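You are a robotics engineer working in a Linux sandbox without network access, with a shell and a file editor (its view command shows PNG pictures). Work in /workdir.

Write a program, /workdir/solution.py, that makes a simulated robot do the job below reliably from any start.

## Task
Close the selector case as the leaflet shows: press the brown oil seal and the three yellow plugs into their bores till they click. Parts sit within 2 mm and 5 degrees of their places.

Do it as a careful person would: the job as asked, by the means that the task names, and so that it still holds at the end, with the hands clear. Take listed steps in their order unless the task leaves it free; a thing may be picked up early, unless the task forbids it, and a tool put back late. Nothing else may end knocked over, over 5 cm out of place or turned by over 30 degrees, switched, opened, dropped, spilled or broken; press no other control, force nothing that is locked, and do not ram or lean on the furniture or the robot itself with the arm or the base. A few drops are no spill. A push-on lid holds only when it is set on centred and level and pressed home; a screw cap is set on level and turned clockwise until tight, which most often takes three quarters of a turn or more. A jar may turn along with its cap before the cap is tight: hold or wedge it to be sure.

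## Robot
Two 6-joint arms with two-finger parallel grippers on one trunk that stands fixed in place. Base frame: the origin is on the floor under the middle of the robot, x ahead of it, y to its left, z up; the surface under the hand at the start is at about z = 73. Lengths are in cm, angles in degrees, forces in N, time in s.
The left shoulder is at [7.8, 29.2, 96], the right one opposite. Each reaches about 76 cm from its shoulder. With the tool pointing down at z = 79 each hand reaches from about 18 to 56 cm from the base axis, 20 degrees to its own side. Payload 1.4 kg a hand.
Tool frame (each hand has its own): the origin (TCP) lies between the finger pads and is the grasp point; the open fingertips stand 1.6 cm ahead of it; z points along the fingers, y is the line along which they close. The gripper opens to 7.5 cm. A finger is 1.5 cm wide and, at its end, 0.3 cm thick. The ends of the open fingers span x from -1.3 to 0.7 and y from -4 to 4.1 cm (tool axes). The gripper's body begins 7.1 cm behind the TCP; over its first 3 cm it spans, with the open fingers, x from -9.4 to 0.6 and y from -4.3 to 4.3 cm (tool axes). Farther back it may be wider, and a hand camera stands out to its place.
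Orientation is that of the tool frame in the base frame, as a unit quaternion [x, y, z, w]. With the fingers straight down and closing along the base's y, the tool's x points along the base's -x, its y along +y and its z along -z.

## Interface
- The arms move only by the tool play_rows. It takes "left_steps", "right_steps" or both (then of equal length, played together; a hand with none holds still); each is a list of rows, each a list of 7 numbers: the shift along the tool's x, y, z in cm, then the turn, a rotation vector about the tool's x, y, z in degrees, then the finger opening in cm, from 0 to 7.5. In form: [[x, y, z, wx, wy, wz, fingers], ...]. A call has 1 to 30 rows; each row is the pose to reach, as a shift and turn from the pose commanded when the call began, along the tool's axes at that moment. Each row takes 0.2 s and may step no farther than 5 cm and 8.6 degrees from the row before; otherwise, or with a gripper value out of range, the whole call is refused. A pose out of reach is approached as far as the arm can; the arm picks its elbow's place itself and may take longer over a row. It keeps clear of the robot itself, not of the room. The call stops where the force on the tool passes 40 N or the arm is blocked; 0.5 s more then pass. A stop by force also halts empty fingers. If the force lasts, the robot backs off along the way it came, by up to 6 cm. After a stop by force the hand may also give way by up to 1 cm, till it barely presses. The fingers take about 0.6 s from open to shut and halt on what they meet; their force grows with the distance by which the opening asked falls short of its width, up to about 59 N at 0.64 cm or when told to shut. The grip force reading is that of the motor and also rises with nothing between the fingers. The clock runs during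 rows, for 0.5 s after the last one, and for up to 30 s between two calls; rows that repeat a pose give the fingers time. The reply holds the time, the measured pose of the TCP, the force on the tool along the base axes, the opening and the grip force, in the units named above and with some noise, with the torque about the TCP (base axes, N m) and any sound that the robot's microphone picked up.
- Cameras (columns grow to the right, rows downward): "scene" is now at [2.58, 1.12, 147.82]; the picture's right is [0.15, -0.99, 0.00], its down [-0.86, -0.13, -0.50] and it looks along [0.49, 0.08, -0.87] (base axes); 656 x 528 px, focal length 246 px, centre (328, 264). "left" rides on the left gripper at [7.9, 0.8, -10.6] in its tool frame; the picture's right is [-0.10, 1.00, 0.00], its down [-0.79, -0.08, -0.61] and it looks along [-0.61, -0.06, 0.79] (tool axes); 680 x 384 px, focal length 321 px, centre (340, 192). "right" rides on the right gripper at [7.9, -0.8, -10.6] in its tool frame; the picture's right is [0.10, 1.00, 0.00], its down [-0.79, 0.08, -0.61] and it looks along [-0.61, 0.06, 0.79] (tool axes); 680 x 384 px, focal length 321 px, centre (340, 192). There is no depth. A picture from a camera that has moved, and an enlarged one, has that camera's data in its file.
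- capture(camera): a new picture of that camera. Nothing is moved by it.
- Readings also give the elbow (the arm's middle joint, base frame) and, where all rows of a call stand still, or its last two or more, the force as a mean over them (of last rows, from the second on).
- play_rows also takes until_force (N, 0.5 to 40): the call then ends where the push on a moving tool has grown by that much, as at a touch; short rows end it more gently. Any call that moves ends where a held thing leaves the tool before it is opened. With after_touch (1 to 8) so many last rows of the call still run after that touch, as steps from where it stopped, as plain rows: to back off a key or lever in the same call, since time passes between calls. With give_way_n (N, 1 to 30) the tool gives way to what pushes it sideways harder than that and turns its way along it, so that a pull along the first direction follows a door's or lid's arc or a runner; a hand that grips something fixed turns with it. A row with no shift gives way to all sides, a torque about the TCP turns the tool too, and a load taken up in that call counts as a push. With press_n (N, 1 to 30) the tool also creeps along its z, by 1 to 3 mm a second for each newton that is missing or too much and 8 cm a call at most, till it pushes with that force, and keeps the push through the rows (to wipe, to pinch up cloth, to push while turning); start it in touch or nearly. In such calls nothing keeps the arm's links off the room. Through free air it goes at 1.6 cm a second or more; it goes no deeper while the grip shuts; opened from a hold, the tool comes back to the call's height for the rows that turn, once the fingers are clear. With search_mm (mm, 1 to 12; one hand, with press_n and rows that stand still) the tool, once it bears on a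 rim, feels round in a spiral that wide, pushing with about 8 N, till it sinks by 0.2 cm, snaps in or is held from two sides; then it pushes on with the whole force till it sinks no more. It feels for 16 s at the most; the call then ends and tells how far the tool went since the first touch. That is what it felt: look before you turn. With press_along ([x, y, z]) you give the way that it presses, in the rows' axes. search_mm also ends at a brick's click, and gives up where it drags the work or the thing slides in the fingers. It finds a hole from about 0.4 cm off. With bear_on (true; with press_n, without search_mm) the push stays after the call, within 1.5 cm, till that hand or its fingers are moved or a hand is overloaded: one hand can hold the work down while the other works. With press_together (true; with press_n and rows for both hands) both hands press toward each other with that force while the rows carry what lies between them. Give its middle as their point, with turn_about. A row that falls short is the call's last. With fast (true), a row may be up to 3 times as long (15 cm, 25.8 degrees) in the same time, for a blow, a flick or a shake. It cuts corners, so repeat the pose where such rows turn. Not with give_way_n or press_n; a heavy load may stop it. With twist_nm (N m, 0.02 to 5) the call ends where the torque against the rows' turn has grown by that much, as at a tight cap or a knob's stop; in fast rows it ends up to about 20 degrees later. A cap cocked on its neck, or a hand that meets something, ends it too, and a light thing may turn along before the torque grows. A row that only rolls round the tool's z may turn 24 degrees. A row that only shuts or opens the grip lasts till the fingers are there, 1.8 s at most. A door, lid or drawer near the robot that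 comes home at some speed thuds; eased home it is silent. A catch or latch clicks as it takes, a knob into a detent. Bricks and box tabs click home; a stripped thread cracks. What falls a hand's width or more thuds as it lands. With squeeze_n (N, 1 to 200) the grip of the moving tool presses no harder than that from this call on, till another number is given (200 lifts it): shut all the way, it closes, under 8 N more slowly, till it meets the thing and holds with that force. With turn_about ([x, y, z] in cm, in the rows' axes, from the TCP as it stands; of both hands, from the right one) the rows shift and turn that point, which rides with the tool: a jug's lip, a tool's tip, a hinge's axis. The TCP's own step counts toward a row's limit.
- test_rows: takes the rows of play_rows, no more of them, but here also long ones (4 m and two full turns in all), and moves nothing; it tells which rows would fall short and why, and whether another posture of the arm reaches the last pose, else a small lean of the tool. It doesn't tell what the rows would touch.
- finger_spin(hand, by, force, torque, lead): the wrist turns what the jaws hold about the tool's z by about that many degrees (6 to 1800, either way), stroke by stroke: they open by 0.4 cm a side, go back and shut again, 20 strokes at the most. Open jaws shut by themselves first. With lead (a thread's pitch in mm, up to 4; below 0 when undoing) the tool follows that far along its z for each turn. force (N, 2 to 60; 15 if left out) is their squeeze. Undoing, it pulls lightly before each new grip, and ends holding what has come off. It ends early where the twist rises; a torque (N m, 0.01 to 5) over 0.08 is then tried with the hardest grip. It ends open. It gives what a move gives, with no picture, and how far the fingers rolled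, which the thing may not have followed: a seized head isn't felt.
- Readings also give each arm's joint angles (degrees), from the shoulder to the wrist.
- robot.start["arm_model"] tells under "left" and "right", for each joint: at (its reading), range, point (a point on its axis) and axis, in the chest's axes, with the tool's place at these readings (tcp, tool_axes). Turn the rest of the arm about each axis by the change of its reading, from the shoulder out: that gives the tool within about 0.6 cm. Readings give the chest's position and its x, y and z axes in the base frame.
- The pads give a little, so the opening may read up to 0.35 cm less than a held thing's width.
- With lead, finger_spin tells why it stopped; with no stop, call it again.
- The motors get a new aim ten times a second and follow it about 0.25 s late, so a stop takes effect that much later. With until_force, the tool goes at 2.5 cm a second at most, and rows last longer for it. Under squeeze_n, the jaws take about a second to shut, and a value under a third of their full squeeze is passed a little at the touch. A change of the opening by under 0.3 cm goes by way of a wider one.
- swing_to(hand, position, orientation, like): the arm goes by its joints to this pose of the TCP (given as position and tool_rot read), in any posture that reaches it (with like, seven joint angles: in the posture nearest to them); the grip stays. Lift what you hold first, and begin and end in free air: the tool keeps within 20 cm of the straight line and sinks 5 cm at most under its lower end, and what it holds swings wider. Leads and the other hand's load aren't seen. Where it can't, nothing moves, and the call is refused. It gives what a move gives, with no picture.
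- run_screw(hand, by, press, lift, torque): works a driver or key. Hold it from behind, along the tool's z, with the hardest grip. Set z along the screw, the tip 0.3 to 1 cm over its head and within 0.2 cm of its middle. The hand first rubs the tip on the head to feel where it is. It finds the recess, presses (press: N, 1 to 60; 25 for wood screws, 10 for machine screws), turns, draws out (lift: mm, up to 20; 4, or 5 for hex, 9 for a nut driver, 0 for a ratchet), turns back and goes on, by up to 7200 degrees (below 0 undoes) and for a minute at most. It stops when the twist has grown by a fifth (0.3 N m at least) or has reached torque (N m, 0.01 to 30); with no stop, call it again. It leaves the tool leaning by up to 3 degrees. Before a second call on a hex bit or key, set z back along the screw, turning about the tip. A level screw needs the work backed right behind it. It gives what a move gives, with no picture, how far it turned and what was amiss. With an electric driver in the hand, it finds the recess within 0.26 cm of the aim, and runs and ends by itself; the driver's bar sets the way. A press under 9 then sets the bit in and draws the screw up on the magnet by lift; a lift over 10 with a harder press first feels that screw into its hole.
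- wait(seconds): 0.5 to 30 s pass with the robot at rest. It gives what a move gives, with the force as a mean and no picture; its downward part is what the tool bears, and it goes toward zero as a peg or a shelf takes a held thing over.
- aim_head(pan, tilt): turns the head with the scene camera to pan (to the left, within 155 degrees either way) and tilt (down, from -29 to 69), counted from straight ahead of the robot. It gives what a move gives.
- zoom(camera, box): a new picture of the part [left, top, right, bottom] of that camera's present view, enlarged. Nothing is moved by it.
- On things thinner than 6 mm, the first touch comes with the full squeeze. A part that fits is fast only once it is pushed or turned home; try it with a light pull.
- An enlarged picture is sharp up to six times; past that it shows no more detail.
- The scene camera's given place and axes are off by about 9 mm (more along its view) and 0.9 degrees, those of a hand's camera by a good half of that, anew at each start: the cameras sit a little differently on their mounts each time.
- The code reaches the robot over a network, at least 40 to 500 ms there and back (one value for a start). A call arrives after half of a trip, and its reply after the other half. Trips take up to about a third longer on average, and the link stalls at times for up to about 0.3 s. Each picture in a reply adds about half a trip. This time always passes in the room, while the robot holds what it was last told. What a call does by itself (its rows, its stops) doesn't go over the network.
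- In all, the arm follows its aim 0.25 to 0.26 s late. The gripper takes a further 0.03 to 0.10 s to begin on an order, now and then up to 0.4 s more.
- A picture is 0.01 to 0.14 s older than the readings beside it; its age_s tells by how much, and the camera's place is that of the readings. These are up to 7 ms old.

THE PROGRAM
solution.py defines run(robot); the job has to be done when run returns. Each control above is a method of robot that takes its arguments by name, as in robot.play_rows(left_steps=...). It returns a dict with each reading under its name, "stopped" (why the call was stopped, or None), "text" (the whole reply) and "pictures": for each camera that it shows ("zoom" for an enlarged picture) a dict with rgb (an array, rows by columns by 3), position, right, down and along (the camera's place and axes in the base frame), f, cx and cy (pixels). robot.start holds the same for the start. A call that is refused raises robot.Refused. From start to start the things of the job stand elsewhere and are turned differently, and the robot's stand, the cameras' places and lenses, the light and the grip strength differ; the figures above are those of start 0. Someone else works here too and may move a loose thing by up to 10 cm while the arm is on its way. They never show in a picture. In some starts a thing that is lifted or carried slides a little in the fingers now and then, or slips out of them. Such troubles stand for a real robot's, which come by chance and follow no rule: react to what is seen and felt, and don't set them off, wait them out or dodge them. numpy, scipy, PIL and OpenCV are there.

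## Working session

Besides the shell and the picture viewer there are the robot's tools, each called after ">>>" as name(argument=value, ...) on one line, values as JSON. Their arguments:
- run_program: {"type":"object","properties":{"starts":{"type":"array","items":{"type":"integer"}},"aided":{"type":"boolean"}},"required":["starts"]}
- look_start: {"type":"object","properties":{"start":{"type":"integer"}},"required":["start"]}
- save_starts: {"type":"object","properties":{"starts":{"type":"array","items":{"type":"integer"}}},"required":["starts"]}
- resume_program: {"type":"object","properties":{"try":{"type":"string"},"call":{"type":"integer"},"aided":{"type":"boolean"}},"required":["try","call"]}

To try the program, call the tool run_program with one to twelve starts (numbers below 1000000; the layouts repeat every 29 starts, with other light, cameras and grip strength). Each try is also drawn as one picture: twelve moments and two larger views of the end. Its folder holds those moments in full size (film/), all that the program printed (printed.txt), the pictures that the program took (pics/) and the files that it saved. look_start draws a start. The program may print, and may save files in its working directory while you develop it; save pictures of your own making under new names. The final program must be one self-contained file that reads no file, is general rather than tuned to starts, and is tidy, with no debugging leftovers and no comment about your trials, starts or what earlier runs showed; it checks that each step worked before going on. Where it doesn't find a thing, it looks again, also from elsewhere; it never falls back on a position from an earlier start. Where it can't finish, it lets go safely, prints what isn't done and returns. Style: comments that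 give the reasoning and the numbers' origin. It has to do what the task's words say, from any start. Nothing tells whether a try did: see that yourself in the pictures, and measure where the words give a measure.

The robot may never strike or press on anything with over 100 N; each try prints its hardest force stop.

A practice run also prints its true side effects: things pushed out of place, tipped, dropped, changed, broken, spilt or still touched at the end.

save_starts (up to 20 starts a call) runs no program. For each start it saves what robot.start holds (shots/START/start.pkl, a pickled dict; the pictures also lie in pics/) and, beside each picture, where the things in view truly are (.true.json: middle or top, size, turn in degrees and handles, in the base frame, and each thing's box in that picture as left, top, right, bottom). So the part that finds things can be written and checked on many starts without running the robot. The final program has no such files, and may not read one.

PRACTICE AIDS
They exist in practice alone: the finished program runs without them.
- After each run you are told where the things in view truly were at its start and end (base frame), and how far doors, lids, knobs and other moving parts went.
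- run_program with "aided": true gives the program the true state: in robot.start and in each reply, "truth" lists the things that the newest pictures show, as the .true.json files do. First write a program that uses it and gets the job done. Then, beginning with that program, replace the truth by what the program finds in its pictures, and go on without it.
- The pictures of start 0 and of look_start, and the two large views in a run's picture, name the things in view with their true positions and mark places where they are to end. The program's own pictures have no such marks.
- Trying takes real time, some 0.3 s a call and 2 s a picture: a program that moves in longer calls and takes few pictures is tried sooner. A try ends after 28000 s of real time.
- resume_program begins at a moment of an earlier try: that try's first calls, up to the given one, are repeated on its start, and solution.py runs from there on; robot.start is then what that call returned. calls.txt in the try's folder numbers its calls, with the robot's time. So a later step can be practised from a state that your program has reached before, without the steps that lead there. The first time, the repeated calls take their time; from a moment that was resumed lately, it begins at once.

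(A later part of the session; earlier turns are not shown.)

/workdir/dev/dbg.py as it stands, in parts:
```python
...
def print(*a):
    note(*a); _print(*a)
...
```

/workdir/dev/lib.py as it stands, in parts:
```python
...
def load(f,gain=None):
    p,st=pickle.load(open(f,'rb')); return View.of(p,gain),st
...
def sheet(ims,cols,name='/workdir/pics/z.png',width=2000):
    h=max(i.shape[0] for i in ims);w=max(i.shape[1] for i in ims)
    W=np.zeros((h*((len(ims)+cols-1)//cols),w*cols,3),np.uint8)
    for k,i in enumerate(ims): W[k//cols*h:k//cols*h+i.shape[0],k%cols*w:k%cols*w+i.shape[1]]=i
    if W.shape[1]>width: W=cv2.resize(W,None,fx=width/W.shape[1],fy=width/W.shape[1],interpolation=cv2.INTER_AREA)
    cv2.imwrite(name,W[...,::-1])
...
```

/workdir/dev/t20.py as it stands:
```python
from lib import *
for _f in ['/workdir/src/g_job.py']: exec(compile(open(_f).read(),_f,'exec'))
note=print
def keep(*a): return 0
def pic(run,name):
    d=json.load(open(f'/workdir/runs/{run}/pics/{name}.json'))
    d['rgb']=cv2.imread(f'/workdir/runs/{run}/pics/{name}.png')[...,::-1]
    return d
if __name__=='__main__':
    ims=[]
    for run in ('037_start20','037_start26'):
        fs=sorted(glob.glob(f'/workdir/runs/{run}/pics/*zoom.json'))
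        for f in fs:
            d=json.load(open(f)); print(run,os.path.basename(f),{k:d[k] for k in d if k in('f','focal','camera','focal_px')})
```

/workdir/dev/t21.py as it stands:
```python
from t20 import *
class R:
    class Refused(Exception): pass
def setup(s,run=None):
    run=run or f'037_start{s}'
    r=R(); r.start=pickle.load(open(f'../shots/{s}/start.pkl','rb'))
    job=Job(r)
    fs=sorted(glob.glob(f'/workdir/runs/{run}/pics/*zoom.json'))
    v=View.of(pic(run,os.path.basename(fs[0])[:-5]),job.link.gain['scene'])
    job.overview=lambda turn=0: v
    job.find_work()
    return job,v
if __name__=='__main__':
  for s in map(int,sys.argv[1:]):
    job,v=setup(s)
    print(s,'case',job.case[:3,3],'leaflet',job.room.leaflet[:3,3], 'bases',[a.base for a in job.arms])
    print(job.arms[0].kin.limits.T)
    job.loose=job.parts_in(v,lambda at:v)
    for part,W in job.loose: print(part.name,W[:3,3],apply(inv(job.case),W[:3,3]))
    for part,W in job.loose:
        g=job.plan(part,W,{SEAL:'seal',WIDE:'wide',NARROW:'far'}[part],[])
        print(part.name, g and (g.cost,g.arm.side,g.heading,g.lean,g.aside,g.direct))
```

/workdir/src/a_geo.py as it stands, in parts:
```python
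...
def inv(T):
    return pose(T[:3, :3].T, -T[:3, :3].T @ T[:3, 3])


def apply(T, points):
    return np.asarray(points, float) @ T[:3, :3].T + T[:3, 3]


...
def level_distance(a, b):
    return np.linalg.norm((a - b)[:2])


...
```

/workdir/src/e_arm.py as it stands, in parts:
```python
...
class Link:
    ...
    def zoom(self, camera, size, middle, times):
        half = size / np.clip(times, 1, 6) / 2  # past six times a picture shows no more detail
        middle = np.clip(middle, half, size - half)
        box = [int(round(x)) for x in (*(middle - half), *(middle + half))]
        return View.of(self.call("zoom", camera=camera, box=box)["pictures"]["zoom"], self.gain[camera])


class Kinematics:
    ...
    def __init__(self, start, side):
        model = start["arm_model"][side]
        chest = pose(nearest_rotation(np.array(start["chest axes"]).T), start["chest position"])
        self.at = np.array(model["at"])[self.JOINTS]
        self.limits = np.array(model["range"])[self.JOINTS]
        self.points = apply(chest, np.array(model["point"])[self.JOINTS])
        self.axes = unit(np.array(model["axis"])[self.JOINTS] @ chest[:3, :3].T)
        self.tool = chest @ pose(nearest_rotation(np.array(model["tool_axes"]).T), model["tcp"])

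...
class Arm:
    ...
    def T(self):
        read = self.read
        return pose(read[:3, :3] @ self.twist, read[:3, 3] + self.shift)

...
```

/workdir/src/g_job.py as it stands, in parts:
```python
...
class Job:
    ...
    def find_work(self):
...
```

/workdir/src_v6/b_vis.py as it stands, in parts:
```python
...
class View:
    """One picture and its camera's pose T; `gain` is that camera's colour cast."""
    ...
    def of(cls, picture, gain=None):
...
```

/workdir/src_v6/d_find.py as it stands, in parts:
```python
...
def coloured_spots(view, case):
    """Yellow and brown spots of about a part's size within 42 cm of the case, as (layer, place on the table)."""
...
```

>>> run_program(starts=[310,316,293,303,295,304,307,308,291,292,305,315], aided=false)

```text
start 310: the program ran to its end; ended at 419 s after 232 calls; force stops 0; side effects: none; picture: runs/042_start310/film.png
truly, at the start (base frame, cm): oil seal middle [27.2, 54.1, 73.6], turned 16.0 degrees; wide bore plug middle [20.0, 40.0, 73.8], turned 0.0 degrees; narrow bore plug middle [48.6, 44.5, 73.8], turned 32.0 degrees; narrow bore plug middle [45.9, 18.6, 73.8], turned 134.0 degrees; leaflet middle [51.2, 62.7, 86.3], turned -45.0 degrees; star knob middle [8.6, 59.0, 74.0], turned -45.0 degrees
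truly, at the end (base frame, cm): oil seal middle [37.1, 38.8, 80.5], turned 3.0 degrees; wide bore plug middle [40.0, 33.2, 80.7], turned -22.0 degrees; narrow bore plug middle [42.9, 29.9, 80.6], turned 43.0 degrees; narrow bore plug middle [44.6, 34.2, 80.6], turned 148.0 degrees; leaflet middle [51.2, 62.7, 86.3], turned -45.0 degrees
truly, parts that move: yellow tilting fixture turns from 0 (shut) to 40 (open) degrees: -0 at the start, -0 to -0 on the way, -0 at the end

start 316: the program ran to its end; ended at 332 s after 234 calls; force stops 0; side effects: none; picture: runs/042_start316/film.png
truly, at the start (base frame, cm): oil seal middle [44.5, 48.6, 73.6], turned -109.0 degrees; wide bore plug middle [21.3, 38.2, 73.8], turned 145.0 degrees; narrow bore plug middle [47.6, 21.5, 73.8], turned 137.0 degrees; narrow bore plug middle [24.5, 23.0, 73.8], turned 78.0 degrees; leaflet middle [59.5, 55.8, 86.3], turned -49.0 degrees; star knob middle [8.5, 59.0, 74.0], turned -45.0 degrees; star knob middle [13.8, 64.4, 74.0], turned -45.0 degrees
truly, at the end (base frame, cm): oil seal middle [37.1, 38.8, 80.5], turned -109.0 degrees; wide bore plug middle [39.9, 33.2, 80.7], turned 106.0 degrees; narrow bore plug middle [42.9, 29.9, 80.6], turned 153.0 degrees; narrow bore plug middle [44.6, 34.2, 80.6], turned 156.0 degrees

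start 293: the program ran to its end; ended at 363 s after 234 calls; force stops 0; side effects: none; picture: runs/042_start293/film.png
truly, at the start (base frame, cm): oil seal middle [45.1, 21.3, 73.6], turned 138.0 degrees; wide bore plug middle [52.5, 22.1, 73.8], turned -119.0 degrees; narrow bore plug middle [65.4, 0.1, 73.8], turned -4.0 degrees; narrow bore plug middle [32.5, 0.8, 73.8], turned 5.0 degrees; star knob middle [47.8, 40.7, 74.0], turned -90.0 degrees; star knob middle [55.3, 40.7, 74.0], turned -90.0 degrees
truly, at the end (base frame, cm): oil seal middle [53.7, 6.2, 80.5], turned 123.0 degrees; wide bore plug middle [51.7, 0.2, 80.7], turned -143.0 degrees; narrow bore plug middle [51.5, -4.2, 80.6], turned -9.0 degrees; narrow bore plug middle [55.7, -2.4, 80.7], turned -15.0 degrees; star knob middle [47.8, 40.7, 74.0], turned -90.0 degrees
truly, parts that move: yellow tilting fixture turns from 0 (shut) to 40 (open) degrees: -0 at the start, -0 to -0 on the way, -0 at the end

start 303: the program ran to its end; ended at 339 s after 224 calls; force stops 0; side effects: none; picture: runs/042_start303/film.png
truly, at the start (base frame, cm): oil seal middle [45.0, 25.5, 73.6], turned 90.0 degrees; wide bore plug middle [39.2, 50.2, 73.8], turned -154.0 degrees; narrow bore plug middle [21.6, 26.6, 73.8], turned 109.0 degrees; narrow bore plug middle [56.5, 26.8, 73.8], turned -155.0 degrees; leaflet middle [57.0, 55.1, 86.3], turned -42.0 degrees; star knob middle [5.0, 62.6, 74.0], turned -45.0 degrees
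truly, at the end (base frame, cm): oil seal middle [33.6, 42.4, 80.5], turned 130.0 degrees; wide bore plug middle [36.4, 36.7, 80.7], turned -162.0 degrees; narrow bore plug middle [39.4, 33.4, 80.6], turned 127.0 degrees; narrow bore plug middle [41.1, 37.7, 80.6], turned -155.0 degrees

start 295: the program ran to its end; ended at 348 s after 220 calls; force stops 0; side effects: none; picture: runs/042_start295/film.png
truly, at the start (base frame, cm): oil seal middle [35.5, -15.7, 73.6], turned -157.0 degrees; wide bore plug middle [23.5, -26.9, 73.8], turned -27.0 degrees; narrow bore plug middle [44.4, -46.6, 73.8], turned -78.0 degrees; narrow bore plug middle [55.9, -38.4, 73.8], turned -32.0 degrees; leaflet middle [51.2, -64.7, 86.3], turned -133.0 degrees; star knob middle [62.6, -5.0, 74.0], turned -135.0 degrees
truly, at the end (base frame, cm): oil seal middle [42.4, -33.6, 80.5], turned 171.0 degrees; wide bore plug middle [36.7, -36.4, 80.7], turned -131.0 degrees; narrow bore plug middle [33.4, -39.4, 80.6], turned -79.0 degrees; narrow bore plug middle [37.7, -41.1, 80.7], turned 14.0 degrees
Trying again: the right camera does not show the narrow plug where it should be.

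start 304: the program ran to its end; ended at 261 s after 194 calls; force stops 0; side effects: none; picture: runs/042_start304/film.png
truly, at the start (base frame, cm): oil seal middle [47.4, -20.1, 73.6], turned 156.0 degrees; wide bore plug middle [36.1, -15.3, 73.8], turned -136.0 degrees; narrow bore plug middle [28.7, -51.8, 73.8], turned 75.0 degrees; narrow bore plug middle [37.7, -53.5, 73.8], turned 25.0 degrees; leaflet middle [60.2, -52.7, 86.3], turned -135.0 degrees; star knob middle [62.6, -5.0, 74.0], turned -135.0 degrees
truly, at the end (base frame, cm): oil seal middle [42.4, -33.6, 80.5], turned 137.0 degrees; wide bore plug middle [36.7, -36.4, 80.7], turned -176.0 degrees; narrow bore plug middle [33.4, -39.4, 80.6], turned 116.0 degrees; narrow bore plug middle [37.7, -41.1, 80.6], turned 42.0 degrees
truly, parts that move: yellow tilting fixture turns from 0 (shut) to 40 (open) degrees: -0 at the start, -0 to -0 on the way, -0 at the end

start 307: the program ran to its end; ended at 298 s after 220 calls; force stops 0; side effects: none; picture: runs/042_start307/film.png
truly, at the start (base frame, cm): oil seal middle [33.8, -18.3, 73.6], turned 53.0 degrees; wide bore plug middle [51.4, -22.1, 73.8], turned -94.0 degrees; narrow bore plug middle [41.1, -57.7, 73.8], turned -71.0 degrees; narrow bore plug middle [31.9, -29.8, 73.8], turned 86.0 degrees; leaflet middle [56.1, -64.8, 86.3], turned -136.0 degrees
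truly, at the end (base frame, cm): oil seal middle [45.9, -37.1, 80.5], turned 20.0 degrees; wide bore plug middle [40.2, -40.0, 80.7], turned -120.0 degrees; narrow bore plug middle [41.2, -44.6, 80.6], turned -55.0 degrees; narrow bore plug middle [37.0, -42.9, 80.6], turned 27.0 degrees
truly, parts that move: yellow tilting fixture turns from 0 (shut) to 40 (open) degrees: -0 at the start, -0 to -0 on the way, -0 at the end

start 308: the program ran to its end; ended at 301 s after 201 calls; force stops 0; side effects: none; picture: runs/042_start308/film.png
truly, at the start (base frame, cm): oil seal middle [67.2, 26.9, 73.6], turned 9.0 degrees; wide bore plug middle [41.2, 15.6, 73.8], turned 156.0 degrees; narrow bore plug middle [51.6, 5.8, 73.8], turned -68.0 degrees; narrow bore plug middle [66.0, 9.5, 73.8], turned 59.0 degrees; star knob middle [19.2, 48.4, 74.0], turned -45.0 degrees; star knob middle [24.5, 53.7, 74.0], turned -45.0 degrees
truly, at the end (base frame, cm): oil seal middle [47.7, 28.2, 80.5], turned 30.0 degrees; wide bore plug middle [50.6, 22.6, 80.7], turned 169.0 degrees; narrow bore plug middle [55.2, 23.5, 80.6], turned -47.0 degrees; narrow bore plug middle [53.5, 19.3, 80.6], turned 56.0 degrees; star knob middle [19.2, 48.4, 74.0], turned -45.0 degrees; star knob middle [24.5, 53.7, 74.0], turned -45.0 degrees

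start 291: the program ran to its end; ended at 340 s after 242 calls; force stops 0; side effects: none; picture: runs/042_start291/film.png
truly, at the start (base frame, cm): oil seal middle [44.2, 15.7, 73.6], turned 75.0 degrees; wide bore plug middle [66.6, -7.2, 73.8], turned -41.0 degrees; narrow bore plug middle [54.0, -24.2, 73.8], turned 87.0 degrees; narrow bore plug middle [40.5, -7.8, 73.8], turned 117.0 degrees; star knob middle [47.8, 35.7, 74.0], turned -90.0 degrees
truly, at the end (base frame, cm): oil seal middle [53.7, 1.2, 80.5], turned 65.0 degrees; wide bore plug middle [51.7, -4.8, 80.7], turned -52.0 degrees; narrow bore plug middle [51.5, -9.2, 80.6], turned 105.0 degrees; narrow bore plug middle [55.7, -7.4, 80.6], turned 108.0 degrees; star knob middle [47.8, 35.7, 74.0], turned -90.0 degrees; star knob middle [55.3, 35.7, 74.0], turned -90.0 degrees

start 292: the program ran to its end; ended at 364 s after 217 calls; force stops 0; side effects: none; picture: runs/042_start292/film.png
truly, at the start (base frame, cm): oil seal middle [50.6, 20.9, 73.6], turned -10.0 degrees; wide bore plug middle [45.1, 0.6, 73.8], turned 1.0 degrees; narrow bore plug middle [46.7, 13.5, 73.8], turned -176.0 degrees; narrow bore plug middle [40.2, 4.4, 73.8], turned -108.0 degrees; star knob middle [52.8, 40.7, 74.0], turned -90.0 degrees
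truly, at the end (base frame, cm): oil seal middle [58.7, 6.2, 80.5], turned -23.0 degrees; wide bore plug middle [56.7, 0.2, 80.7], turned 7.0 degrees; narrow bore plug middle [56.5, -4.2, 80.6], turned 174.0 degrees; narrow bore plug middle [60.7, -2.4, 80.7], turned -127.0 degrees; star knob middle [52.8, 40.7, 74.0], turned -90.0 degrees

start 305: the program ran to its end; ended at 394 s after 257 calls; force stops 0; side effects: none; picture: runs/042_start305/film.png
truly, at the start (base frame, cm): oil seal middle [44.7, 19.5, 73.6], turned -33.0 degrees; wide bore plug middle [69.9, 24.0, 73.8], turned 153.0 degrees; narrow bore plug middle [45.2, -18.6, 73.8], turned 20.0 degrees; narrow bore plug middle [36.3, -2.2, 73.8], turned 10.0 degrees; yellow tilting fixture middle [53.1, 56.8, 79.5], turned to -0.0 degrees (shut 0.0, open 40.0); star knob middle [47.8, 35.7, 74.0], turned -90.0 degrees; star knob middle [55.3, 35.7, 74.0], turned -90.0 degrees
truly, at the end (base frame, cm): oil seal middle [53.7, 1.2, 80.5], turned -50.0 degrees; wide bore plug middle [51.7, -4.8, 80.7], turned 105.0 degrees; narrow bore plug middle [51.5, -9.2, 80.6], turned -2.0 degrees; narrow bore plug middle [55.7, -7.4, 80.6], turned -8.0 degrees; star knob middle [47.8, 35.7, 74.0], turned -90.0 degrees; star knob middle [55.3, 35.7, 74.0], turned -90.0 degrees
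truly, parts that move: yellow tilting fixture turns from 0 (shut) to 40 (open) degrees: -0 at the start, -0 to -0 on the way, -0 at the end

start 315: the program ran to its end; ended at 438 s after 226 calls; force stops 0; side effects: none; picture: runs/042_start315/film.png
truly, at the start (base frame, cm): oil seal middle [38.4, 8.8, 73.6], turned -76.0 degrees; wide bore plug middle [43.6, -6.8, 73.8], turned -124.0 degrees; narrow bore plug middle [51.4, 16.0, 73.8], turned 89.0 degrees; narrow bore plug middle [50.2, -17.1, 73.8], turned 58.0 degrees; star knob middle [47.8, 40.7, 74.0], turned -90.0 degrees; star knob middle [55.3, 40.7, 74.0], turned -90.0 degrees
truly, at the end (base frame, cm): oil seal middle [53.7, 6.2, 80.5], turned -69.0 degrees; wide bore plug middle [51.7, 0.2, 80.7], turned -95.0 degrees; narrow bore plug middle [51.5, -4.2, 80.7], turned 139.0 degrees; narrow bore plug middle [55.7, -2.4, 80.6], turned 70.0 degrees; star knob middle [47.8, 40.7, 74.0], turned -90.0 degrees
truly, parts that move: yellow tilting fixture turns from 0 (shut) to 40 (open) degrees: -0 at the start, -0 to -0 on the way, -0 at the end
```

>>> run_program(starts=[290,294,296,297,298,299,300,301,302,306,309,311], aided=false)

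```text
start 290: the program ran to its end; ended at 288 s after 226 calls; force stops 0; side effects: none; picture: runs/043_start290/film.png
truly, at the start (base frame, cm): oil seal middle [33.4, 7.9, 73.6], turned 95.0 degrees; wide bore plug middle [50.1, 20.4, 73.8], turned 8.0 degrees; narrow bore plug middle [51.4, -16.9, 73.8], turned 69.0 degrees; narrow bore plug middle [37.3, -1.7, 73.8], turned -67.0 degrees; star knob middle [47.8, 40.7, 74.0], turned -90.0 degrees; star knob middle [55.3, 40.7, 74.0], turned -90.0 degrees
truly, at the end (base frame, cm): oil seal middle [53.7, 6.2, 80.5], turned 93.0 degrees; wide bore plug middle [51.7, 0.2, 80.7], turned -13.0 degrees; narrow bore plug middle [51.5, -4.2, 80.6], turned 83.0 degrees; narrow bore plug middle [55.7, -2.4, 80.6], turned -79.0 degrees; star knob middle [47.8, 40.7, 74.0], turned -90.0 degrees
truly, parts that move: yellow tilting fixture turns from 0 (shut) to 40 (open) degrees: -0 at the start, -0 to -0 on the way, -0 at the end
Trying again: the left camera does not show the oil seal where it should be.

start 294: the program ran to its end; ended at 353 s after 231 calls; force stops 0; side effects: none; picture: runs/043_start294/film.png
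truly, at the start (base frame, cm): oil seal middle [36.9, 8.5, 73.6], turned 57.0 degrees; wide bore plug middle [64.5, 15.9, 73.8], turned 83.0 degrees; narrow bore plug middle [54.7, -29.1, 73.8], turned 54.0 degrees; narrow bore plug middle [43.1, -20.8, 73.8], turned -33.0 degrees
truly, at the end (base frame, cm): oil seal middle [53.7, 1.2, 80.5], turned 60.0 degrees; wide bore plug middle [51.7, -4.8, 80.7], turned 58.0 degrees; narrow bore plug middle [51.5, -9.2, 80.7], turned 79.0 degrees; narrow bore plug middle [55.7, -7.4, 80.6], turned -23.0 degrees; star knob middle [47.8, 35.7, 74.0], turned -90.0 degrees; star knob middle [55.3, 35.7, 74.0], turned -90.0 degrees
truly, parts that move: yellow tilting fixture turns from 0 (shut) to 40 (open) degrees: -0 at the start, -0 to -0 on the way, -0 at the end

start 296: the program ran to its end; ended at 333 s after 221 calls; force stops 0; side effects: none; picture: runs/043_start296/film.png
truly, at the start (base frame, cm): oil seal middle [35.9, -7.4, 73.6], turned 77.0 degrees; wide bore plug middle [51.7, 14.8, 73.8], turned 99.0 degrees; narrow bore plug middle [52.2, -34.0, 73.8], turned -158.0 degrees; narrow bore plug middle [56.6, -24.9, 73.8], turned 154.0 degrees; star knob middle [47.8, 30.7, 74.0], turned -90.0 degrees
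truly, at the end (base frame, cm): oil seal middle [53.7, -3.8, 80.5], turned 83.0 degrees; wide bore plug middle [51.7, -9.8, 80.7], turned 75.0 degrees; narrow bore plug middle [55.7, -12.4, 80.6], turned -134.0 degrees; narrow bore plug middle [51.5, -14.2, 80.6], turned 168.0 degrees; star knob middle [47.8, 30.7, 74.0], turned -90.0 degrees; star knob middle [55.3, 30.7, 74.0], turned -90.0 degrees
truly, parts that move: yellow tilting fixture turns from 0 (shut) to 40 (open) degrees: -0 at the start, -0 to -0 on the way, -0 at the end
Trying again: the right camera does not show the oil seal where it should be.

start 297: the program ran to its end; ended at 444 s after 235 calls; force stops 0; side effects: none; picture: runs/043_start297/film.png
truly, at the start (base frame, cm): oil seal middle [42.6, 22.8, 73.6], turned 23.0 degrees; wide bore plug middle [64.9, 16.2, 73.8], turned 76.0 degrees; narrow bore plug middle [55.2, -20.2, 73.8], turned -19.0 degrees; narrow bore plug middle [53.0, -30.9, 73.8], turned 37.0 degrees; star knob middle [47.8, 35.7, 74.0], turned -90.0 degrees
truly, at the end (base frame, cm): oil seal middle [53.7, 1.2, 80.5], turned 3.0 degrees; wide bore plug middle [51.7, -4.8, 80.7], turned 52.0 degrees; narrow bore plug middle [55.7, -7.4, 80.6], turned -7.0 degrees; narrow bore plug middle [51.5, -9.2, 80.6], turned 65.0 degrees; star knob middle [47.8, 35.7, 74.0], turned -90.0 degrees; star knob middle [55.3, 35.7, 74.0], turned -90.0 degrees
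Trying again: the right camera does not show the narrow plug where it should be.

start 298: the program ran to its end; ended at 324 s after 240 calls; force stops 0; side effects: none; picture: runs/043_start298/film.png
truly, at the start (base frame, cm): oil seal middle [38.7, -5.9, 73.6], turned 89.0 degrees; wide bore plug middle [38.2, 17.8, 73.8], turned -174.0 degrees; narrow bore plug middle [54.9, -14.7, 73.8], turned -76.0 degrees; narrow bore plug middle [35.8, -12.9, 73.8], turned 109.0 degrees; star knob middle [47.8, 40.7, 74.0], turned -90.0 degrees; star knob middle [55.3, 40.7, 74.0], turned -90.0 degrees
truly, at the end (base frame, cm): oil seal middle [53.7, 6.2, 80.5], turned 113.0 degrees; wide bore plug middle [51.7, 0.2, 80.7], turned 174.0 degrees; narrow bore plug middle [51.5, -4.2, 80.6], turned -90.0 degrees; narrow bore plug middle [55.7, -2.4, 80.6], turned 109.0 degrees; star knob middle [47.8, 40.7, 74.0], turned -90.0 degrees
Trying again: the left camera does not show the oil seal where it should be.

start 299: the program ran to its end; ended at 317 s after 218 calls; force stops 0; side effects: none; picture: runs/043_start299/film.png
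truly, at the start (base frame, cm): oil seal middle [38.7, 9.3, 73.6], turned -133.0 degrees; wide bore plug middle [50.7, 21.4, 73.8], turned -69.0 degrees; narrow bore plug middle [40.6, -5.6, 73.8], turned 37.0 degrees; narrow bore plug middle [57.7, 19.8, 73.8], turned 11.0 degrees; star knob middle [47.8, 40.7, 74.0], turned -90.0 degrees; star knob middle [55.3, 40.7, 74.0], turned -90.0 degrees
truly, at the end (base frame, cm): oil seal middle [53.7, 6.2, 80.5], turned -127.0 degrees; wide bore plug middle [51.7, 0.2, 80.7], turned -91.0 degrees; narrow bore plug middle [55.7, -2.4, 80.6], turned 30.0 degrees; narrow bore plug middle [51.5, -4.2, 80.6], turned -16.0 degrees; star knob middle [47.8, 40.7, 74.0], turned -90.0 degrees
truly, parts that move: yellow tilting fixture turns from 0 (shut) to 40 (open) degrees: -0 at the start, -0 to -0 on the way, -0 at the end

start 300: the program ran to its end; ended at 313 s after 235 calls; force stops 0; side effects: none; picture: runs/043_start300/film.png
truly, at the start (base frame, cm): oil seal middle [40.0, -3.1, 73.6], turned -163.0 degrees; wide bore plug middle [35.5, 20.6, 73.8], turned 88.0 degrees; narrow bore plug middle [31.7, -5.3, 73.8], turned 48.0 degrees; narrow bore plug middle [55.6, -14.0, 73.8], turned -21.0 degrees; star knob middle [47.8, 40.7, 74.0], turned -90.0 degrees; star knob middle [55.3, 40.7, 74.0], turned -90.0 degrees
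truly, at the end (base frame, cm): oil seal middle [53.7, 6.2, 80.5], turned 158.0 degrees; wide bore plug middle [51.7, 0.2, 80.7], turned 72.0 degrees; narrow bore plug middle [55.7, -2.4, 80.6], turned 33.0 degrees; narrow bore plug middle [51.5, -4.2, 80.6], turned -59.0 degrees; star knob middle [47.8, 40.7, 74.0], turned -90.0 degrees
Trying again: the left camera does not show the oil seal where it should be.

start 301: the program ran to its end; ended at 345 s after 230 calls; force stops 0; side effects: none; picture: runs/043_start301/film.png
truly, at the start (base frame, cm): oil seal middle [55.3, 24.5, 73.6], turned 77.0 degrees; wide bore plug middle [52.4, 17.4, 73.8], turned 132.0 degrees; narrow bore plug middle [45.0, 12.9, 73.8], turned -172.0 degrees; narrow bore plug middle [37.4, -12.4, 73.8], turned -118.0 degrees; yellow tilting fixture middle [53.1, 56.8, 79.5], turned to -0.0 degrees (shut 0.0, open 40.0); star knob middle [47.8, 35.7, 74.0], turned -90.0 degrees; star knob middle [55.3, 35.7, 74.0], turned -90.0 degrees
truly, at the end (base frame, cm): oil seal middle [53.7, 1.2, 80.5], turned 69.0 degrees; wide bore plug middle [51.7, -4.8, 80.7], turned 109.0 degrees; narrow bore plug middle [51.5, -9.2, 80.6], turned 165.0 degrees; narrow bore plug middle [55.7, -7.4, 80.6], turned -124.0 degrees; star knob middle [47.8, 35.7, 74.0], turned -90.0 degrees; star knob middle [55.3, 35.7, 74.0], turned -90.0 degrees
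truly, parts that move: yellow tilting fixture turns from 0 (shut) to 40 (open) degrees: -0 at the start, -0 to -0 on the way, -0 at the end
Trying again: the left camera does not show the oil seal where it should be.

start 302: the program ran to its end; ended at 336 s after 220 calls; force stops 0; side effects: none; picture: runs/043_start302/film.png
truly, at the start (base frame, cm): oil seal middle [39.7, 11.4, 73.6], turned -171.0 degrees; wide bore plug middle [49.6, 18.6, 73.8], turned 151.0 degrees; narrow bore plug middle [60.9, -22.1, 73.8], turned 123.0 degrees; narrow bore plug middle [47.9, -24.4, 73.8], turned -161.0 degrees
truly, at the end (base frame, cm): oil seal middle [53.7, 6.2, 80.5], turned -169.0 degrees; wide bore plug middle [51.7, 0.2, 80.7], turned 132.0 degrees; narrow bore plug middle [51.5, -4.2, 80.6], turned 145.0 degrees; narrow bore plug middle [55.7, -2.4, 80.6], turned -139.0 degrees; star knob middle [47.8, 40.7, 74.0], turned -90.0 degrees

start 306: the program ran to its end; ended at 326 s after 207 calls; force stops 0; side effects: none; picture: runs/043_start306/film.png
truly, at the start (base frame, cm): oil seal middle [41.9, 11.1, 73.6], turned -117.0 degrees; wide bore plug middle [40.5, -2.2, 73.8], turned -159.0 degrees; narrow bore plug middle [54.6, -21.4, 73.8], turned -28.0 degrees; narrow bore plug middle [34.7, -2.5, 73.8], turned 102.0 degrees; star knob middle [47.8, 35.7, 74.0], turned -90.0 degrees
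truly, at the end (base frame, cm): oil seal middle [53.7, 1.2, 80.5], turned -120.0 degrees; wide bore plug middle [51.7, -4.8, 80.7], turned -168.0 degrees; narrow bore plug middle [51.5, -9.2, 80.6], turned -13.0 degrees; narrow bore plug middle [55.7, -7.4, 80.7], turned 82.0 degrees; star knob middle [47.8, 35.7, 74.0], turned -90.0 degrees

start 309: the program ran to its end; ended at 387 s after 235 calls; force stops 0; side effects: none; picture: runs/043_start309/film.png
truly, at the start (base frame, cm): oil seal middle [37.0, 11.0, 73.6], turned -145.0 degrees; wide bore plug middle [42.9, 18.9, 73.8], turned -2.0 degrees; narrow bore plug middle [38.8, -6.5, 73.8], turned 30.0 degrees; narrow bore plug middle [52.9, -18.7, 73.8], turned 135.0 degrees
truly, at the end (base frame, cm): oil seal middle [53.7, 6.2, 80.5], turned -141.0 degrees; wide bore plug middle [51.7, 0.2, 80.7], turned -19.0 degrees; narrow bore plug middle [55.7, -2.4, 80.7], turned 23.0 degrees; narrow bore plug middle [51.5, -4.2, 80.7], turned 151.0 degrees; star knob middle [47.8, 40.7, 74.0], turned -90.0 degrees

start 311: the program ran to its end; ended at 307 s after 221 calls; force stops 0; side effects: none; picture: runs/043_start311/film.png
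truly, at the start (base frame, cm): oil seal middle [51.6, 10.6, 73.6], turned -111.0 degrees; wide bore plug middle [56.8, 18.7, 73.8], turned -12.0 degrees; narrow bore plug middle [47.8, -25.4, 73.8], turned 146.0 degrees; narrow bore plug middle [42.8, 0.2, 73.8], turned -96.0 degrees; star knob middle [47.8, 30.7, 74.0], turned -90.0 degrees; star knob middle [55.3, 30.7, 74.0], turned -90.0 degrees
truly, at the end (base frame, cm): oil seal middle [53.7, -3.8, 80.5], turned -125.0 degrees; wide bore plug middle [51.7, -9.8, 80.7], turned -40.0 degrees; narrow bore plug middle [55.7, -12.4, 80.6], turned 160.0 degrees; narrow bore plug middle [51.5, -14.2, 80.7], turned -81.0 degrees; star knob middle [47.8, 30.7, 74.0], turned -90.0 degrees; star knob middle [55.3, 30.7, 74.0], turned -90.0 degrees
truly, parts that move: yellow tilting fixture turns from 0 (shut) to 40 (open) degrees: -0 at the start, -0 to -0 on the way, -0 at the end
```

```bash
cd /workdir/dev; cat > t31.py <<'EOF'
from t21 import *
import t20
t20.note=lambda *a:None
def overviews(run):
    out=[]
    for f in sorted(glob.glob(f'/workdir/runs/{run}/pics/*zoom.json')):
        d=json.load(open(f))
        if d['position'][2]>140 and d['f']<600: out.append(os.path.basename(f)[:-5])
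    return out
ims=[]
for run in sys.argv[1:]:
    s=int(run.split('start')[1]); r=R(); r.start=pickle.load(open(f'../shots/{s%29}/start.pkl','rb'))
    r.start['pictures']['scene']=pic(run,'000_scene')
    job=Job(r); names=overviews(run); vs=[View.of(pic(run,n),job.link.gain['scene']) for n in names]
    job.overview=lambda turn=0: vs[0]; job.find_work()
    for v in vs[1:]: v.T=v.T@job.head_mount
    spots=[[(l,p) for l,p in coloured_spots(v,job.case) if apply(inv(job.room.leaflet),p)[1]<0 and np.abs(apply(inv(job.case),p)[:2]/[13,9.5]).max()>1] for v in vs]
    for k in range(1,len(vs)):
        new=[(l,p) for l,p in spots[k] if all(level_distance(p,q)>2 for _,q in spots[k-1])]
        gone=[(l,p) for l,p in spots[k-1] if all(level_distance(p,q)>2 for _,q in spots[k])]
        if new and gone:
            print(run,names[k-1],names[k],[(l,p[:2]) for l,p in gone],'->',[(l,p[:2]) for l,p in new],'%.1f cm'%level_distance(gone[0][1],new[0][1]))
            for j in (k-1,k):
                im=np.uint8(vs[j].rgb).copy(); cv2.putText(im,run[4:]+' '+names[j][:3],(5,25),0,0.9,(0,255,0),2); ims.append(im)
sheet(ims,6,width=2400)
EOF
python t31.py 042_start295 043_start{290,296,297,298,300,301}
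```

```text
042_start295 128_zoom 145_zoom [('yellow', array([ 55.06, -38.53]))] -> [('yellow', array([ 60.45, -40.74]))] 5.8 cm
043_start290 008_zoom 035_zoom [('brown', array([34.44,  8.09])), ('brown', array([31.82,  7.9 ]))] -> [('brown', array([40.54, 14.97]))] 9.2 cm
043_start296 008_zoom 037_zoom [('brown', array([36.81, -5.54])), ('brown', array([34.3 , -4.95]))] -> [('brown', array([ 39.53, -12.79]))] 7.7 cm
043_start297 143_zoom 167_zoom [('yellow', array([ 53.1 , -29.66]))] -> [('yellow', array([ 61.23, -34.61]))] 9.5 cm
043_start298 008_zoom 035_zoom [('brown', array([40.69, -6.05]))] -> [('brown', array([36.53, -4.95])), ('brown', array([34.14, -4.56]))] 4.3 cm
043_start300 008_zoom 035_zoom [('brown', array([37.91, -2.19]))] -> [('brown', array([40.09,  4.2 ]))] 6.8 cm
043_start301 008_zoom 036_zoom [('brown', array([54.29, 23.81]))] -> [('brown', array([57.17, 16.52]))] 7.8 cm
```

View /workdir/pics/z.png

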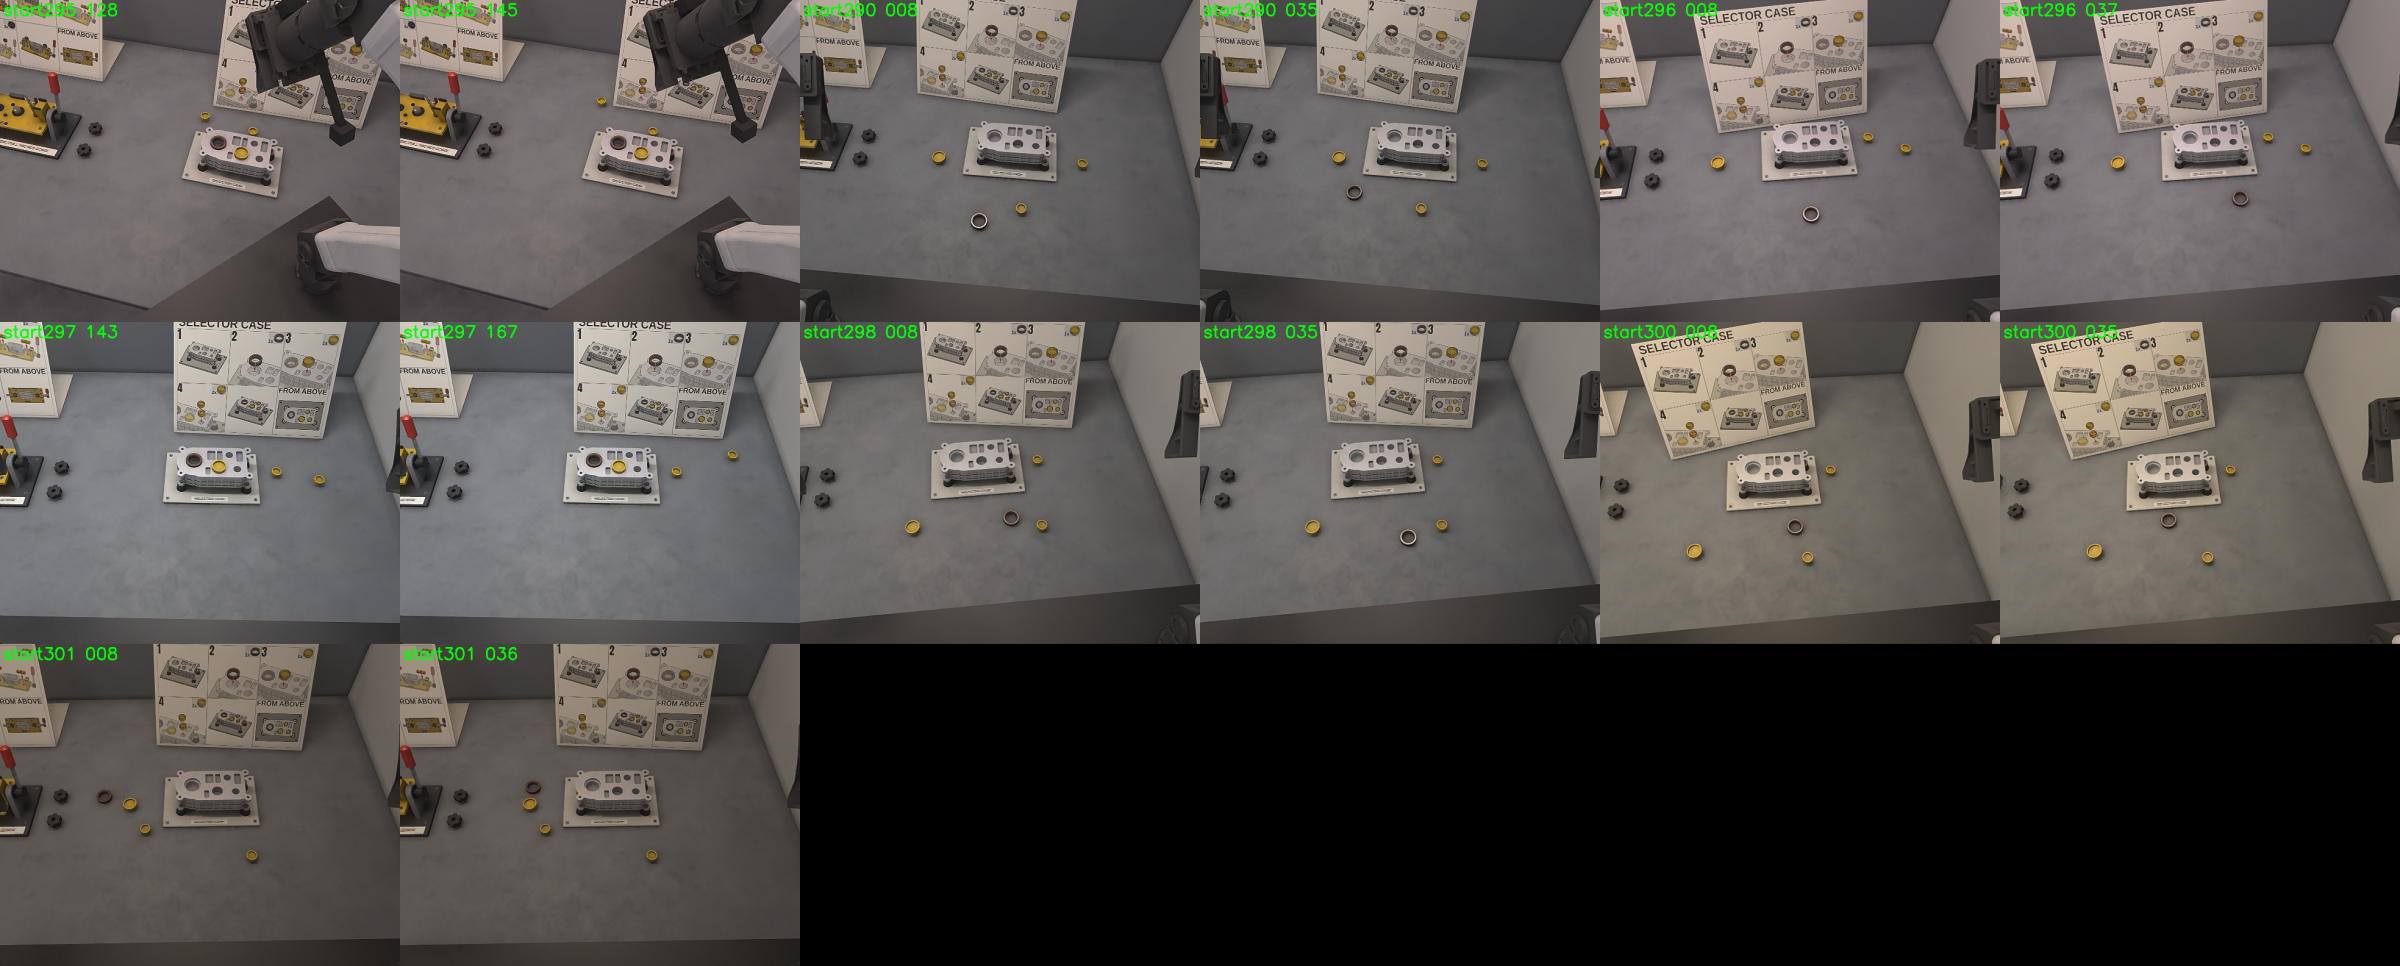

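>>> run_program(starts=[312,313,314,317,318,1234,5678,24680,135791,402117,777001,999331], aided=false)

```text
start 312: the program ran to its end; ended at 317 s after 231 calls; force stops 0; side effects: none; picture: runs/044_start312/film.png
truly, at the start (base frame, cm): oil seal middle [56.7, 22.0, 73.6], turned -5.0 degrees; wide bore plug middle [32.7, 6.5, 73.8], turned -100.0 degrees; narrow bore plug middle [65.2, -26.2, 73.8], turned -96.0 degrees; narrow bore plug middle [54.7, -30.3, 73.8], turned 51.0 degrees; star knob middle [47.8, 35.7, 74.0], turned -90.0 degrees
truly, at the end (base frame, cm): oil seal middle [53.7, 1.2, 80.5], turned -13.0 degrees; wide bore plug middle [51.7, -4.8, 80.7], turned -125.0 degrees; narrow bore plug middle [51.5, -9.2, 80.6], turned -75.0 degrees; narrow bore plug middle [55.7, -7.4, 80.6], turned 76.0 degrees; star knob middle [47.8, 35.7, 74.0], turned -90.0 degrees
Trying again: the left camera does not show the oil seal where it should be.

start 313: the program ran to its end; ended at 333 s after 213 calls; force stops 0; side effects: none; picture: runs/044_start313/film.png
truly, at the start (base frame, cm): oil seal middle [53.7, -17.5, 73.6], turned -101.0 degrees; wide bore plug middle [41.5, 17.1, 73.8], turned -174.0 degrees; narrow bore plug middle [63.5, -18.2, 73.8], turned -53.0 degrees; narrow bore plug middle [50.8, 20.3, 73.8], turned -132.0 degrees; star knob middle [47.8, 40.7, 74.0], turned -90.0 degrees; yellow tilting fixture middle [53.1, 61.8, 79.5], turned to -0.0 degrees (shut 0.0, open 40.0); star knob middle [55.3, 40.7, 74.0], turned -90.0 degrees
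truly, at the end (base frame, cm): oil seal middle [53.7, 6.2, 80.5], turned -79.0 degrees; wide bore plug middle [51.7, 0.2, 80.7], turned 173.0 degrees; narrow bore plug middle [55.7, -2.4, 80.6], turned -36.0 degrees; narrow bore plug middle [51.5, -4.2, 80.7], turned -157.0 degrees; star knob middle [47.8, 40.7, 74.0], turned -90.0 degrees
truly, parts that move: yellow tilting fixture turns from 0 (shut) to 40 (open) degrees: -0 at the start, -0 to -0 on the way, -0 at the end

start 314: the program ran to its end; ended at 356 s after 230 calls; force stops 0; side effects: none; picture: runs/044_start314/film.png
truly, at the start (base frame, cm): oil seal middle [37.3, -2.6, 73.6], turned 57.0 degrees; wide bore plug middle [65.1, 25.3, 73.8], turned -9.0 degrees; narrow bore plug middle [50.3, -24.9, 73.8], turned 167.0 degrees; narrow bore plug middle [41.9, 5.1, 73.8], turned -157.0 degrees; star knob middle [47.8, 40.7, 74.0], turned -90.0 degrees; star knob middle [55.3, 40.7, 74.0], turned -90.0 degrees
truly, at the end (base frame, cm): oil seal middle [53.7, 6.2, 80.5], turned 77.0 degrees; wide bore plug middle [51.7, 0.2, 80.7], turned -38.0 degrees; narrow bore plug middle [55.7, -2.4, 80.6], turned -170.0 degrees; narrow bore plug middle [51.5, -4.2, 80.6], turned -158.0 degrees; star knob middle [47.8, 40.7, 74.0], turned -90.0 degrees
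truly, parts that move: yellow tilting fixture turns from 0 (shut) to 40 (open) degrees: -0 at the start, -0 to -0 on the way, -0 at the end

start 317: the program ran to its end; ended at 312 s after 210 calls; force stops 0; side effects: none; picture: runs/044_start317/film.png
truly, at the start (base frame, cm): oil seal middle [39.7, 11.9, 73.6], turned -172.0 degrees; wide bore plug middle [46.5, 18.1, 73.8], turned 112.0 degrees; narrow bore plug middle [46.0, -19.6, 73.8], turned -104.0 degrees; narrow bore plug middle [39.1, 0.8, 73.8], turned 52.0 degrees; star knob middle [47.8, 40.7, 74.0], turned -90.0 degrees; star knob middle [55.3, 40.7, 74.0], turned -90.0 degrees
truly, at the end (base frame, cm): oil seal middle [53.7, 6.2, 80.5], turned -170.0 degrees; wide bore plug middle [51.7, 0.2, 80.7], turned 126.0 degrees; narrow bore plug middle [55.7, -2.4, 80.6], turned -90.0 degrees; narrow bore plug middle [51.5, -4.2, 80.6], turned 39.0 degrees; star knob middle [47.8, 40.7, 74.0], turned -90.0 degrees
truly, parts that move: yellow tilting fixture turns from 0 (shut) to 40 (open) degrees: -0 at the start, -0 to -0 on the way, -0 at the end

start 318: the program ran to its end; ended at 300 s after 211 calls; force stops 0; side effects: none; picture: runs/044_start318/film.png
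truly, at the start (base frame, cm): oil seal middle [38.1, 3.8, 73.6], turned 110.0 degrees; wide bore plug middle [49.3, 13.6, 73.8], turned 93.0 degrees; narrow bore plug middle [39.6, -6.4, 73.8], turned -179.0 degrees; narrow bore plug middle [44.5, 11.6, 73.8], turned -179.0 degrees; star knob middle [47.8, 35.7, 74.0], turned -90.0 degrees
truly, at the end (base frame, cm): oil seal middle [53.7, 1.2, 80.5], turned 117.0 degrees; wide bore plug middle [51.7, -4.8, 80.7], turned 71.0 degrees; narrow bore plug middle [55.7, -7.4, 80.6], turned 170.0 degrees; narrow bore plug middle [51.5, -9.2, 80.7], turned 171.0 degrees; star knob middle [47.8, 35.7, 74.0], turned -90.0 degrees
truly, parts that move: yellow tilting fixture turns from 0 (shut) to 40 (open) degrees: -0 at the start, -0 to -0 on the way, -0 at the end

start 1234: the program ran to its end; ended at 329 s after 218 calls; force stops 0; side effects: none; picture: runs/044_start1234/film.png
truly, at the start (base frame, cm): oil seal middle [41.9, 11.1, 73.6], turned -117.0 degrees; wide bore plug middle [40.5, -2.2, 73.8], turned -159.0 degrees; narrow bore plug middle [54.6, -21.4, 73.8], turned -28.0 degrees; narrow bore plug middle [34.7, -2.5, 73.8], turned 102.0 degrees; star knob middle [47.8, 35.7, 74.0], turned -90.0 degrees
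truly, at the end (base frame, cm): oil seal middle [53.7, 1.2, 80.5], turned -120.0 degrees; wide bore plug middle [51.7, -4.8, 80.7], turned -168.0 degrees; narrow bore plug middle [51.5, -9.2, 80.6], turned -13.0 degrees; narrow bore plug middle [55.7, -7.4, 80.7], turned 82.0 degrees; star knob middle [47.8, 35.7, 74.0], turned -90.0 degrees

start 5678: the program ran to its end; ended at 371 s after 232 calls; force stops 0; side effects: none; picture: runs/044_start5678/film.png
truly, at the start (base frame, cm): oil seal middle [53.7, -17.4, 73.6], turned -101.0 degrees; wide bore plug middle [41.5, 17.1, 73.8], turned -174.0 degrees; narrow bore plug middle [63.5, -18.2, 73.8], turned -53.0 degrees; narrow bore plug middle [50.8, 20.3, 73.8], turned -132.0 degrees; star knob middle [47.8, 40.7, 74.0], turned -90.0 degrees; star knob middle [55.3, 40.7, 74.0], turned -90.0 degrees
truly, at the end (base frame, cm): oil seal middle [53.7, 6.2, 80.5], turned -79.0 degrees; wide bore plug middle [51.7, 0.2, 80.7], turned 174.0 degrees; narrow bore plug middle [55.7, -2.4, 80.6], turned -37.0 degrees; narrow bore plug middle [51.5, -4.2, 80.6], turned -157.0 degrees; star knob middle [47.8, 40.7, 74.0], turned -90.0 degrees
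truly, parts that move: yellow tilting fixture turns from 0 (shut) to 40 (open) degrees: -0 at the start, -0 to -0 on the way, -0 at the end
Trying again: the right camera does not show the narrow plug where it should be.

start 24680: the program ran to its end; ended at 378 s after 262 calls; force stops 0; side effects: none; picture: runs/044_start24680/film.png
truly, at the start (base frame, cm): oil seal middle [44.2, 15.7, 73.6], turned 75.0 degrees; wide bore plug middle [66.6, -7.2, 73.8], turned -41.0 degrees; narrow bore plug middle [54.0, -24.2, 73.8], turned 87.0 degrees; narrow bore plug middle [40.5, -7.8, 73.8], turned 117.0 degrees; star knob middle [47.8, 35.7, 74.0], turned -90.0 degrees
truly, at the end (base frame, cm): oil seal middle [53.7, 1.2, 80.5], turned 60.0 degrees; wide bore plug middle [51.7, -4.8, 80.7], turned -50.0 degrees; narrow bore plug middle [51.5, -9.2, 80.6], turned 104.0 degrees; narrow bore plug middle [55.7, -7.4, 80.7], turned 108.0 degrees; star knob middle [47.8, 35.7, 74.0], turned -90.0 degrees
Trying again: the left camera does not show the oil seal where it should be.

start 135791: the program ran to its end; ended at 407 s after 246 calls; force stops 0; side effects: none; picture: runs/044_start135791/film.png
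truly, at the start (base frame, cm): oil seal middle [45.0, 25.5, 73.6], turned 90.0 degrees; wide bore plug middle [39.2, 50.2, 73.8], turned -154.0 degrees; narrow bore plug middle [21.6, 26.6, 73.8], turned 109.0 degrees; narrow bore plug middle [56.5, 26.8, 73.8], turned -155.0 degrees; leaflet middle [57.0, 55.1, 86.3], turned -42.0 degrees; star knob middle [5.0, 62.6, 74.0], turned -45.0 degrees
truly, at the end (base frame, cm): oil seal middle [33.6, 42.4, 80.5], turned 123.0 degrees; wide bore plug middle [36.4, 36.7, 80.7], turned -157.0 degrees; narrow bore plug middle [39.4, 33.4, 80.6], turned 128.0 degrees; narrow bore plug middle [41.1, 37.7, 80.6], turned -144.0 degrees; leaflet middle [57.0, 55.1, 86.3], turned -42.0 degrees
Trying again: the left camera does not show the oil seal where it should be.

start 402117: the program ran to its end; ended at 380 s after 243 calls; force stops 0; side effects: none; picture: runs/044_start402117/film.png
truly, at the start (base frame, cm): oil seal middle [45.1, 21.3, 73.6], turned 138.0 degrees; wide bore plug middle [52.5, 22.1, 73.8], turned -119.0 degrees; narrow bore plug middle [65.4, 0.1, 73.8], turned -4.0 degrees; narrow bore plug middle [32.5, 0.8, 73.8], turned 5.0 degrees; star knob middle [47.8, 40.7, 74.0], turned -90.0 degrees; star knob middle [55.3, 40.7, 74.0], turned -90.0 degrees
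truly, at the end (base frame, cm): oil seal middle [53.7, 6.2, 80.5], turned 123.0 degrees; wide bore plug middle [51.7, 0.2, 80.7], turned -142.0 degrees; narrow bore plug middle [51.5, -4.2, 80.6], turned -30.0 degrees; narrow bore plug middle [55.7, -2.4, 80.6], turned -15.0 degrees; star knob middle [47.8, 40.7, 74.0], turned -90.0 degrees
truly, parts that move: yellow tilting fixture turns from 0 (shut) to 40 (open) degrees: -0 at the start, -0 to -0 on the way, -0 at the end

start 777001: the program ran to its end; ended at 323 s after 220 calls; force stops 0; side effects: none; picture: runs/044_start777001/film.png
truly, at the start (base frame, cm): oil seal middle [36.9, 8.5, 73.6], turned 57.0 degrees; wide bore plug middle [64.5, 15.9, 73.8], turned 83.0 degrees; narrow bore plug middle [54.7, -29.1, 73.8], turned 54.0 degrees; narrow bore plug middle [43.1, -20.8, 73.8], turned -33.0 degrees; star knob middle [47.8, 35.7, 74.0], turned -90.0 degrees
truly, at the end (base frame, cm): oil seal middle [53.7, 1.2, 80.5], turned 60.0 degrees; wide bore plug middle [51.7, -4.8, 80.7], turned 59.0 degrees; narrow bore plug middle [51.5, -9.2, 80.6], turned 78.0 degrees; narrow bore plug middle [55.7, -7.4, 80.6], turned -22.0 degrees; star knob middle [47.8, 35.7, 74.0], turned -90.0 degrees

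start 999331: the program ran to its end; ended at 345 s after 231 calls; force stops 0; side effects: none; picture: runs/044_start999331/film.png
truly, at the start (base frame, cm): oil seal middle [27.2, 54.1, 73.6], turned 16.0 degrees; wide bore plug middle [20.0, 40.0, 73.8], turned 0.0 degrees; narrow bore plug middle [48.6, 44.5, 73.8], turned 32.0 degrees; narrow bore plug middle [45.9, 18.6, 73.8], turned 134.0 degrees; leaflet middle [51.2, 62.7, 86.3], turned -45.0 degrees
truly, at the end (base frame, cm): oil seal middle [37.1, 38.8, 80.5], turned -1.0 degrees; wide bore plug middle [40.0, 33.2, 80.7], turned -35.0 degrees; narrow bore plug middle [42.9, 29.9, 80.6], turned 49.0 degrees; narrow bore plug middle [44.6, 34.2, 80.6], turned 147.0 degrees
truly, parts that move: yellow tilting fixture turns from 0 (shut) to 40 (open) degrees: -0 at the start, -0 to -0 on the way, -0 at the end
```

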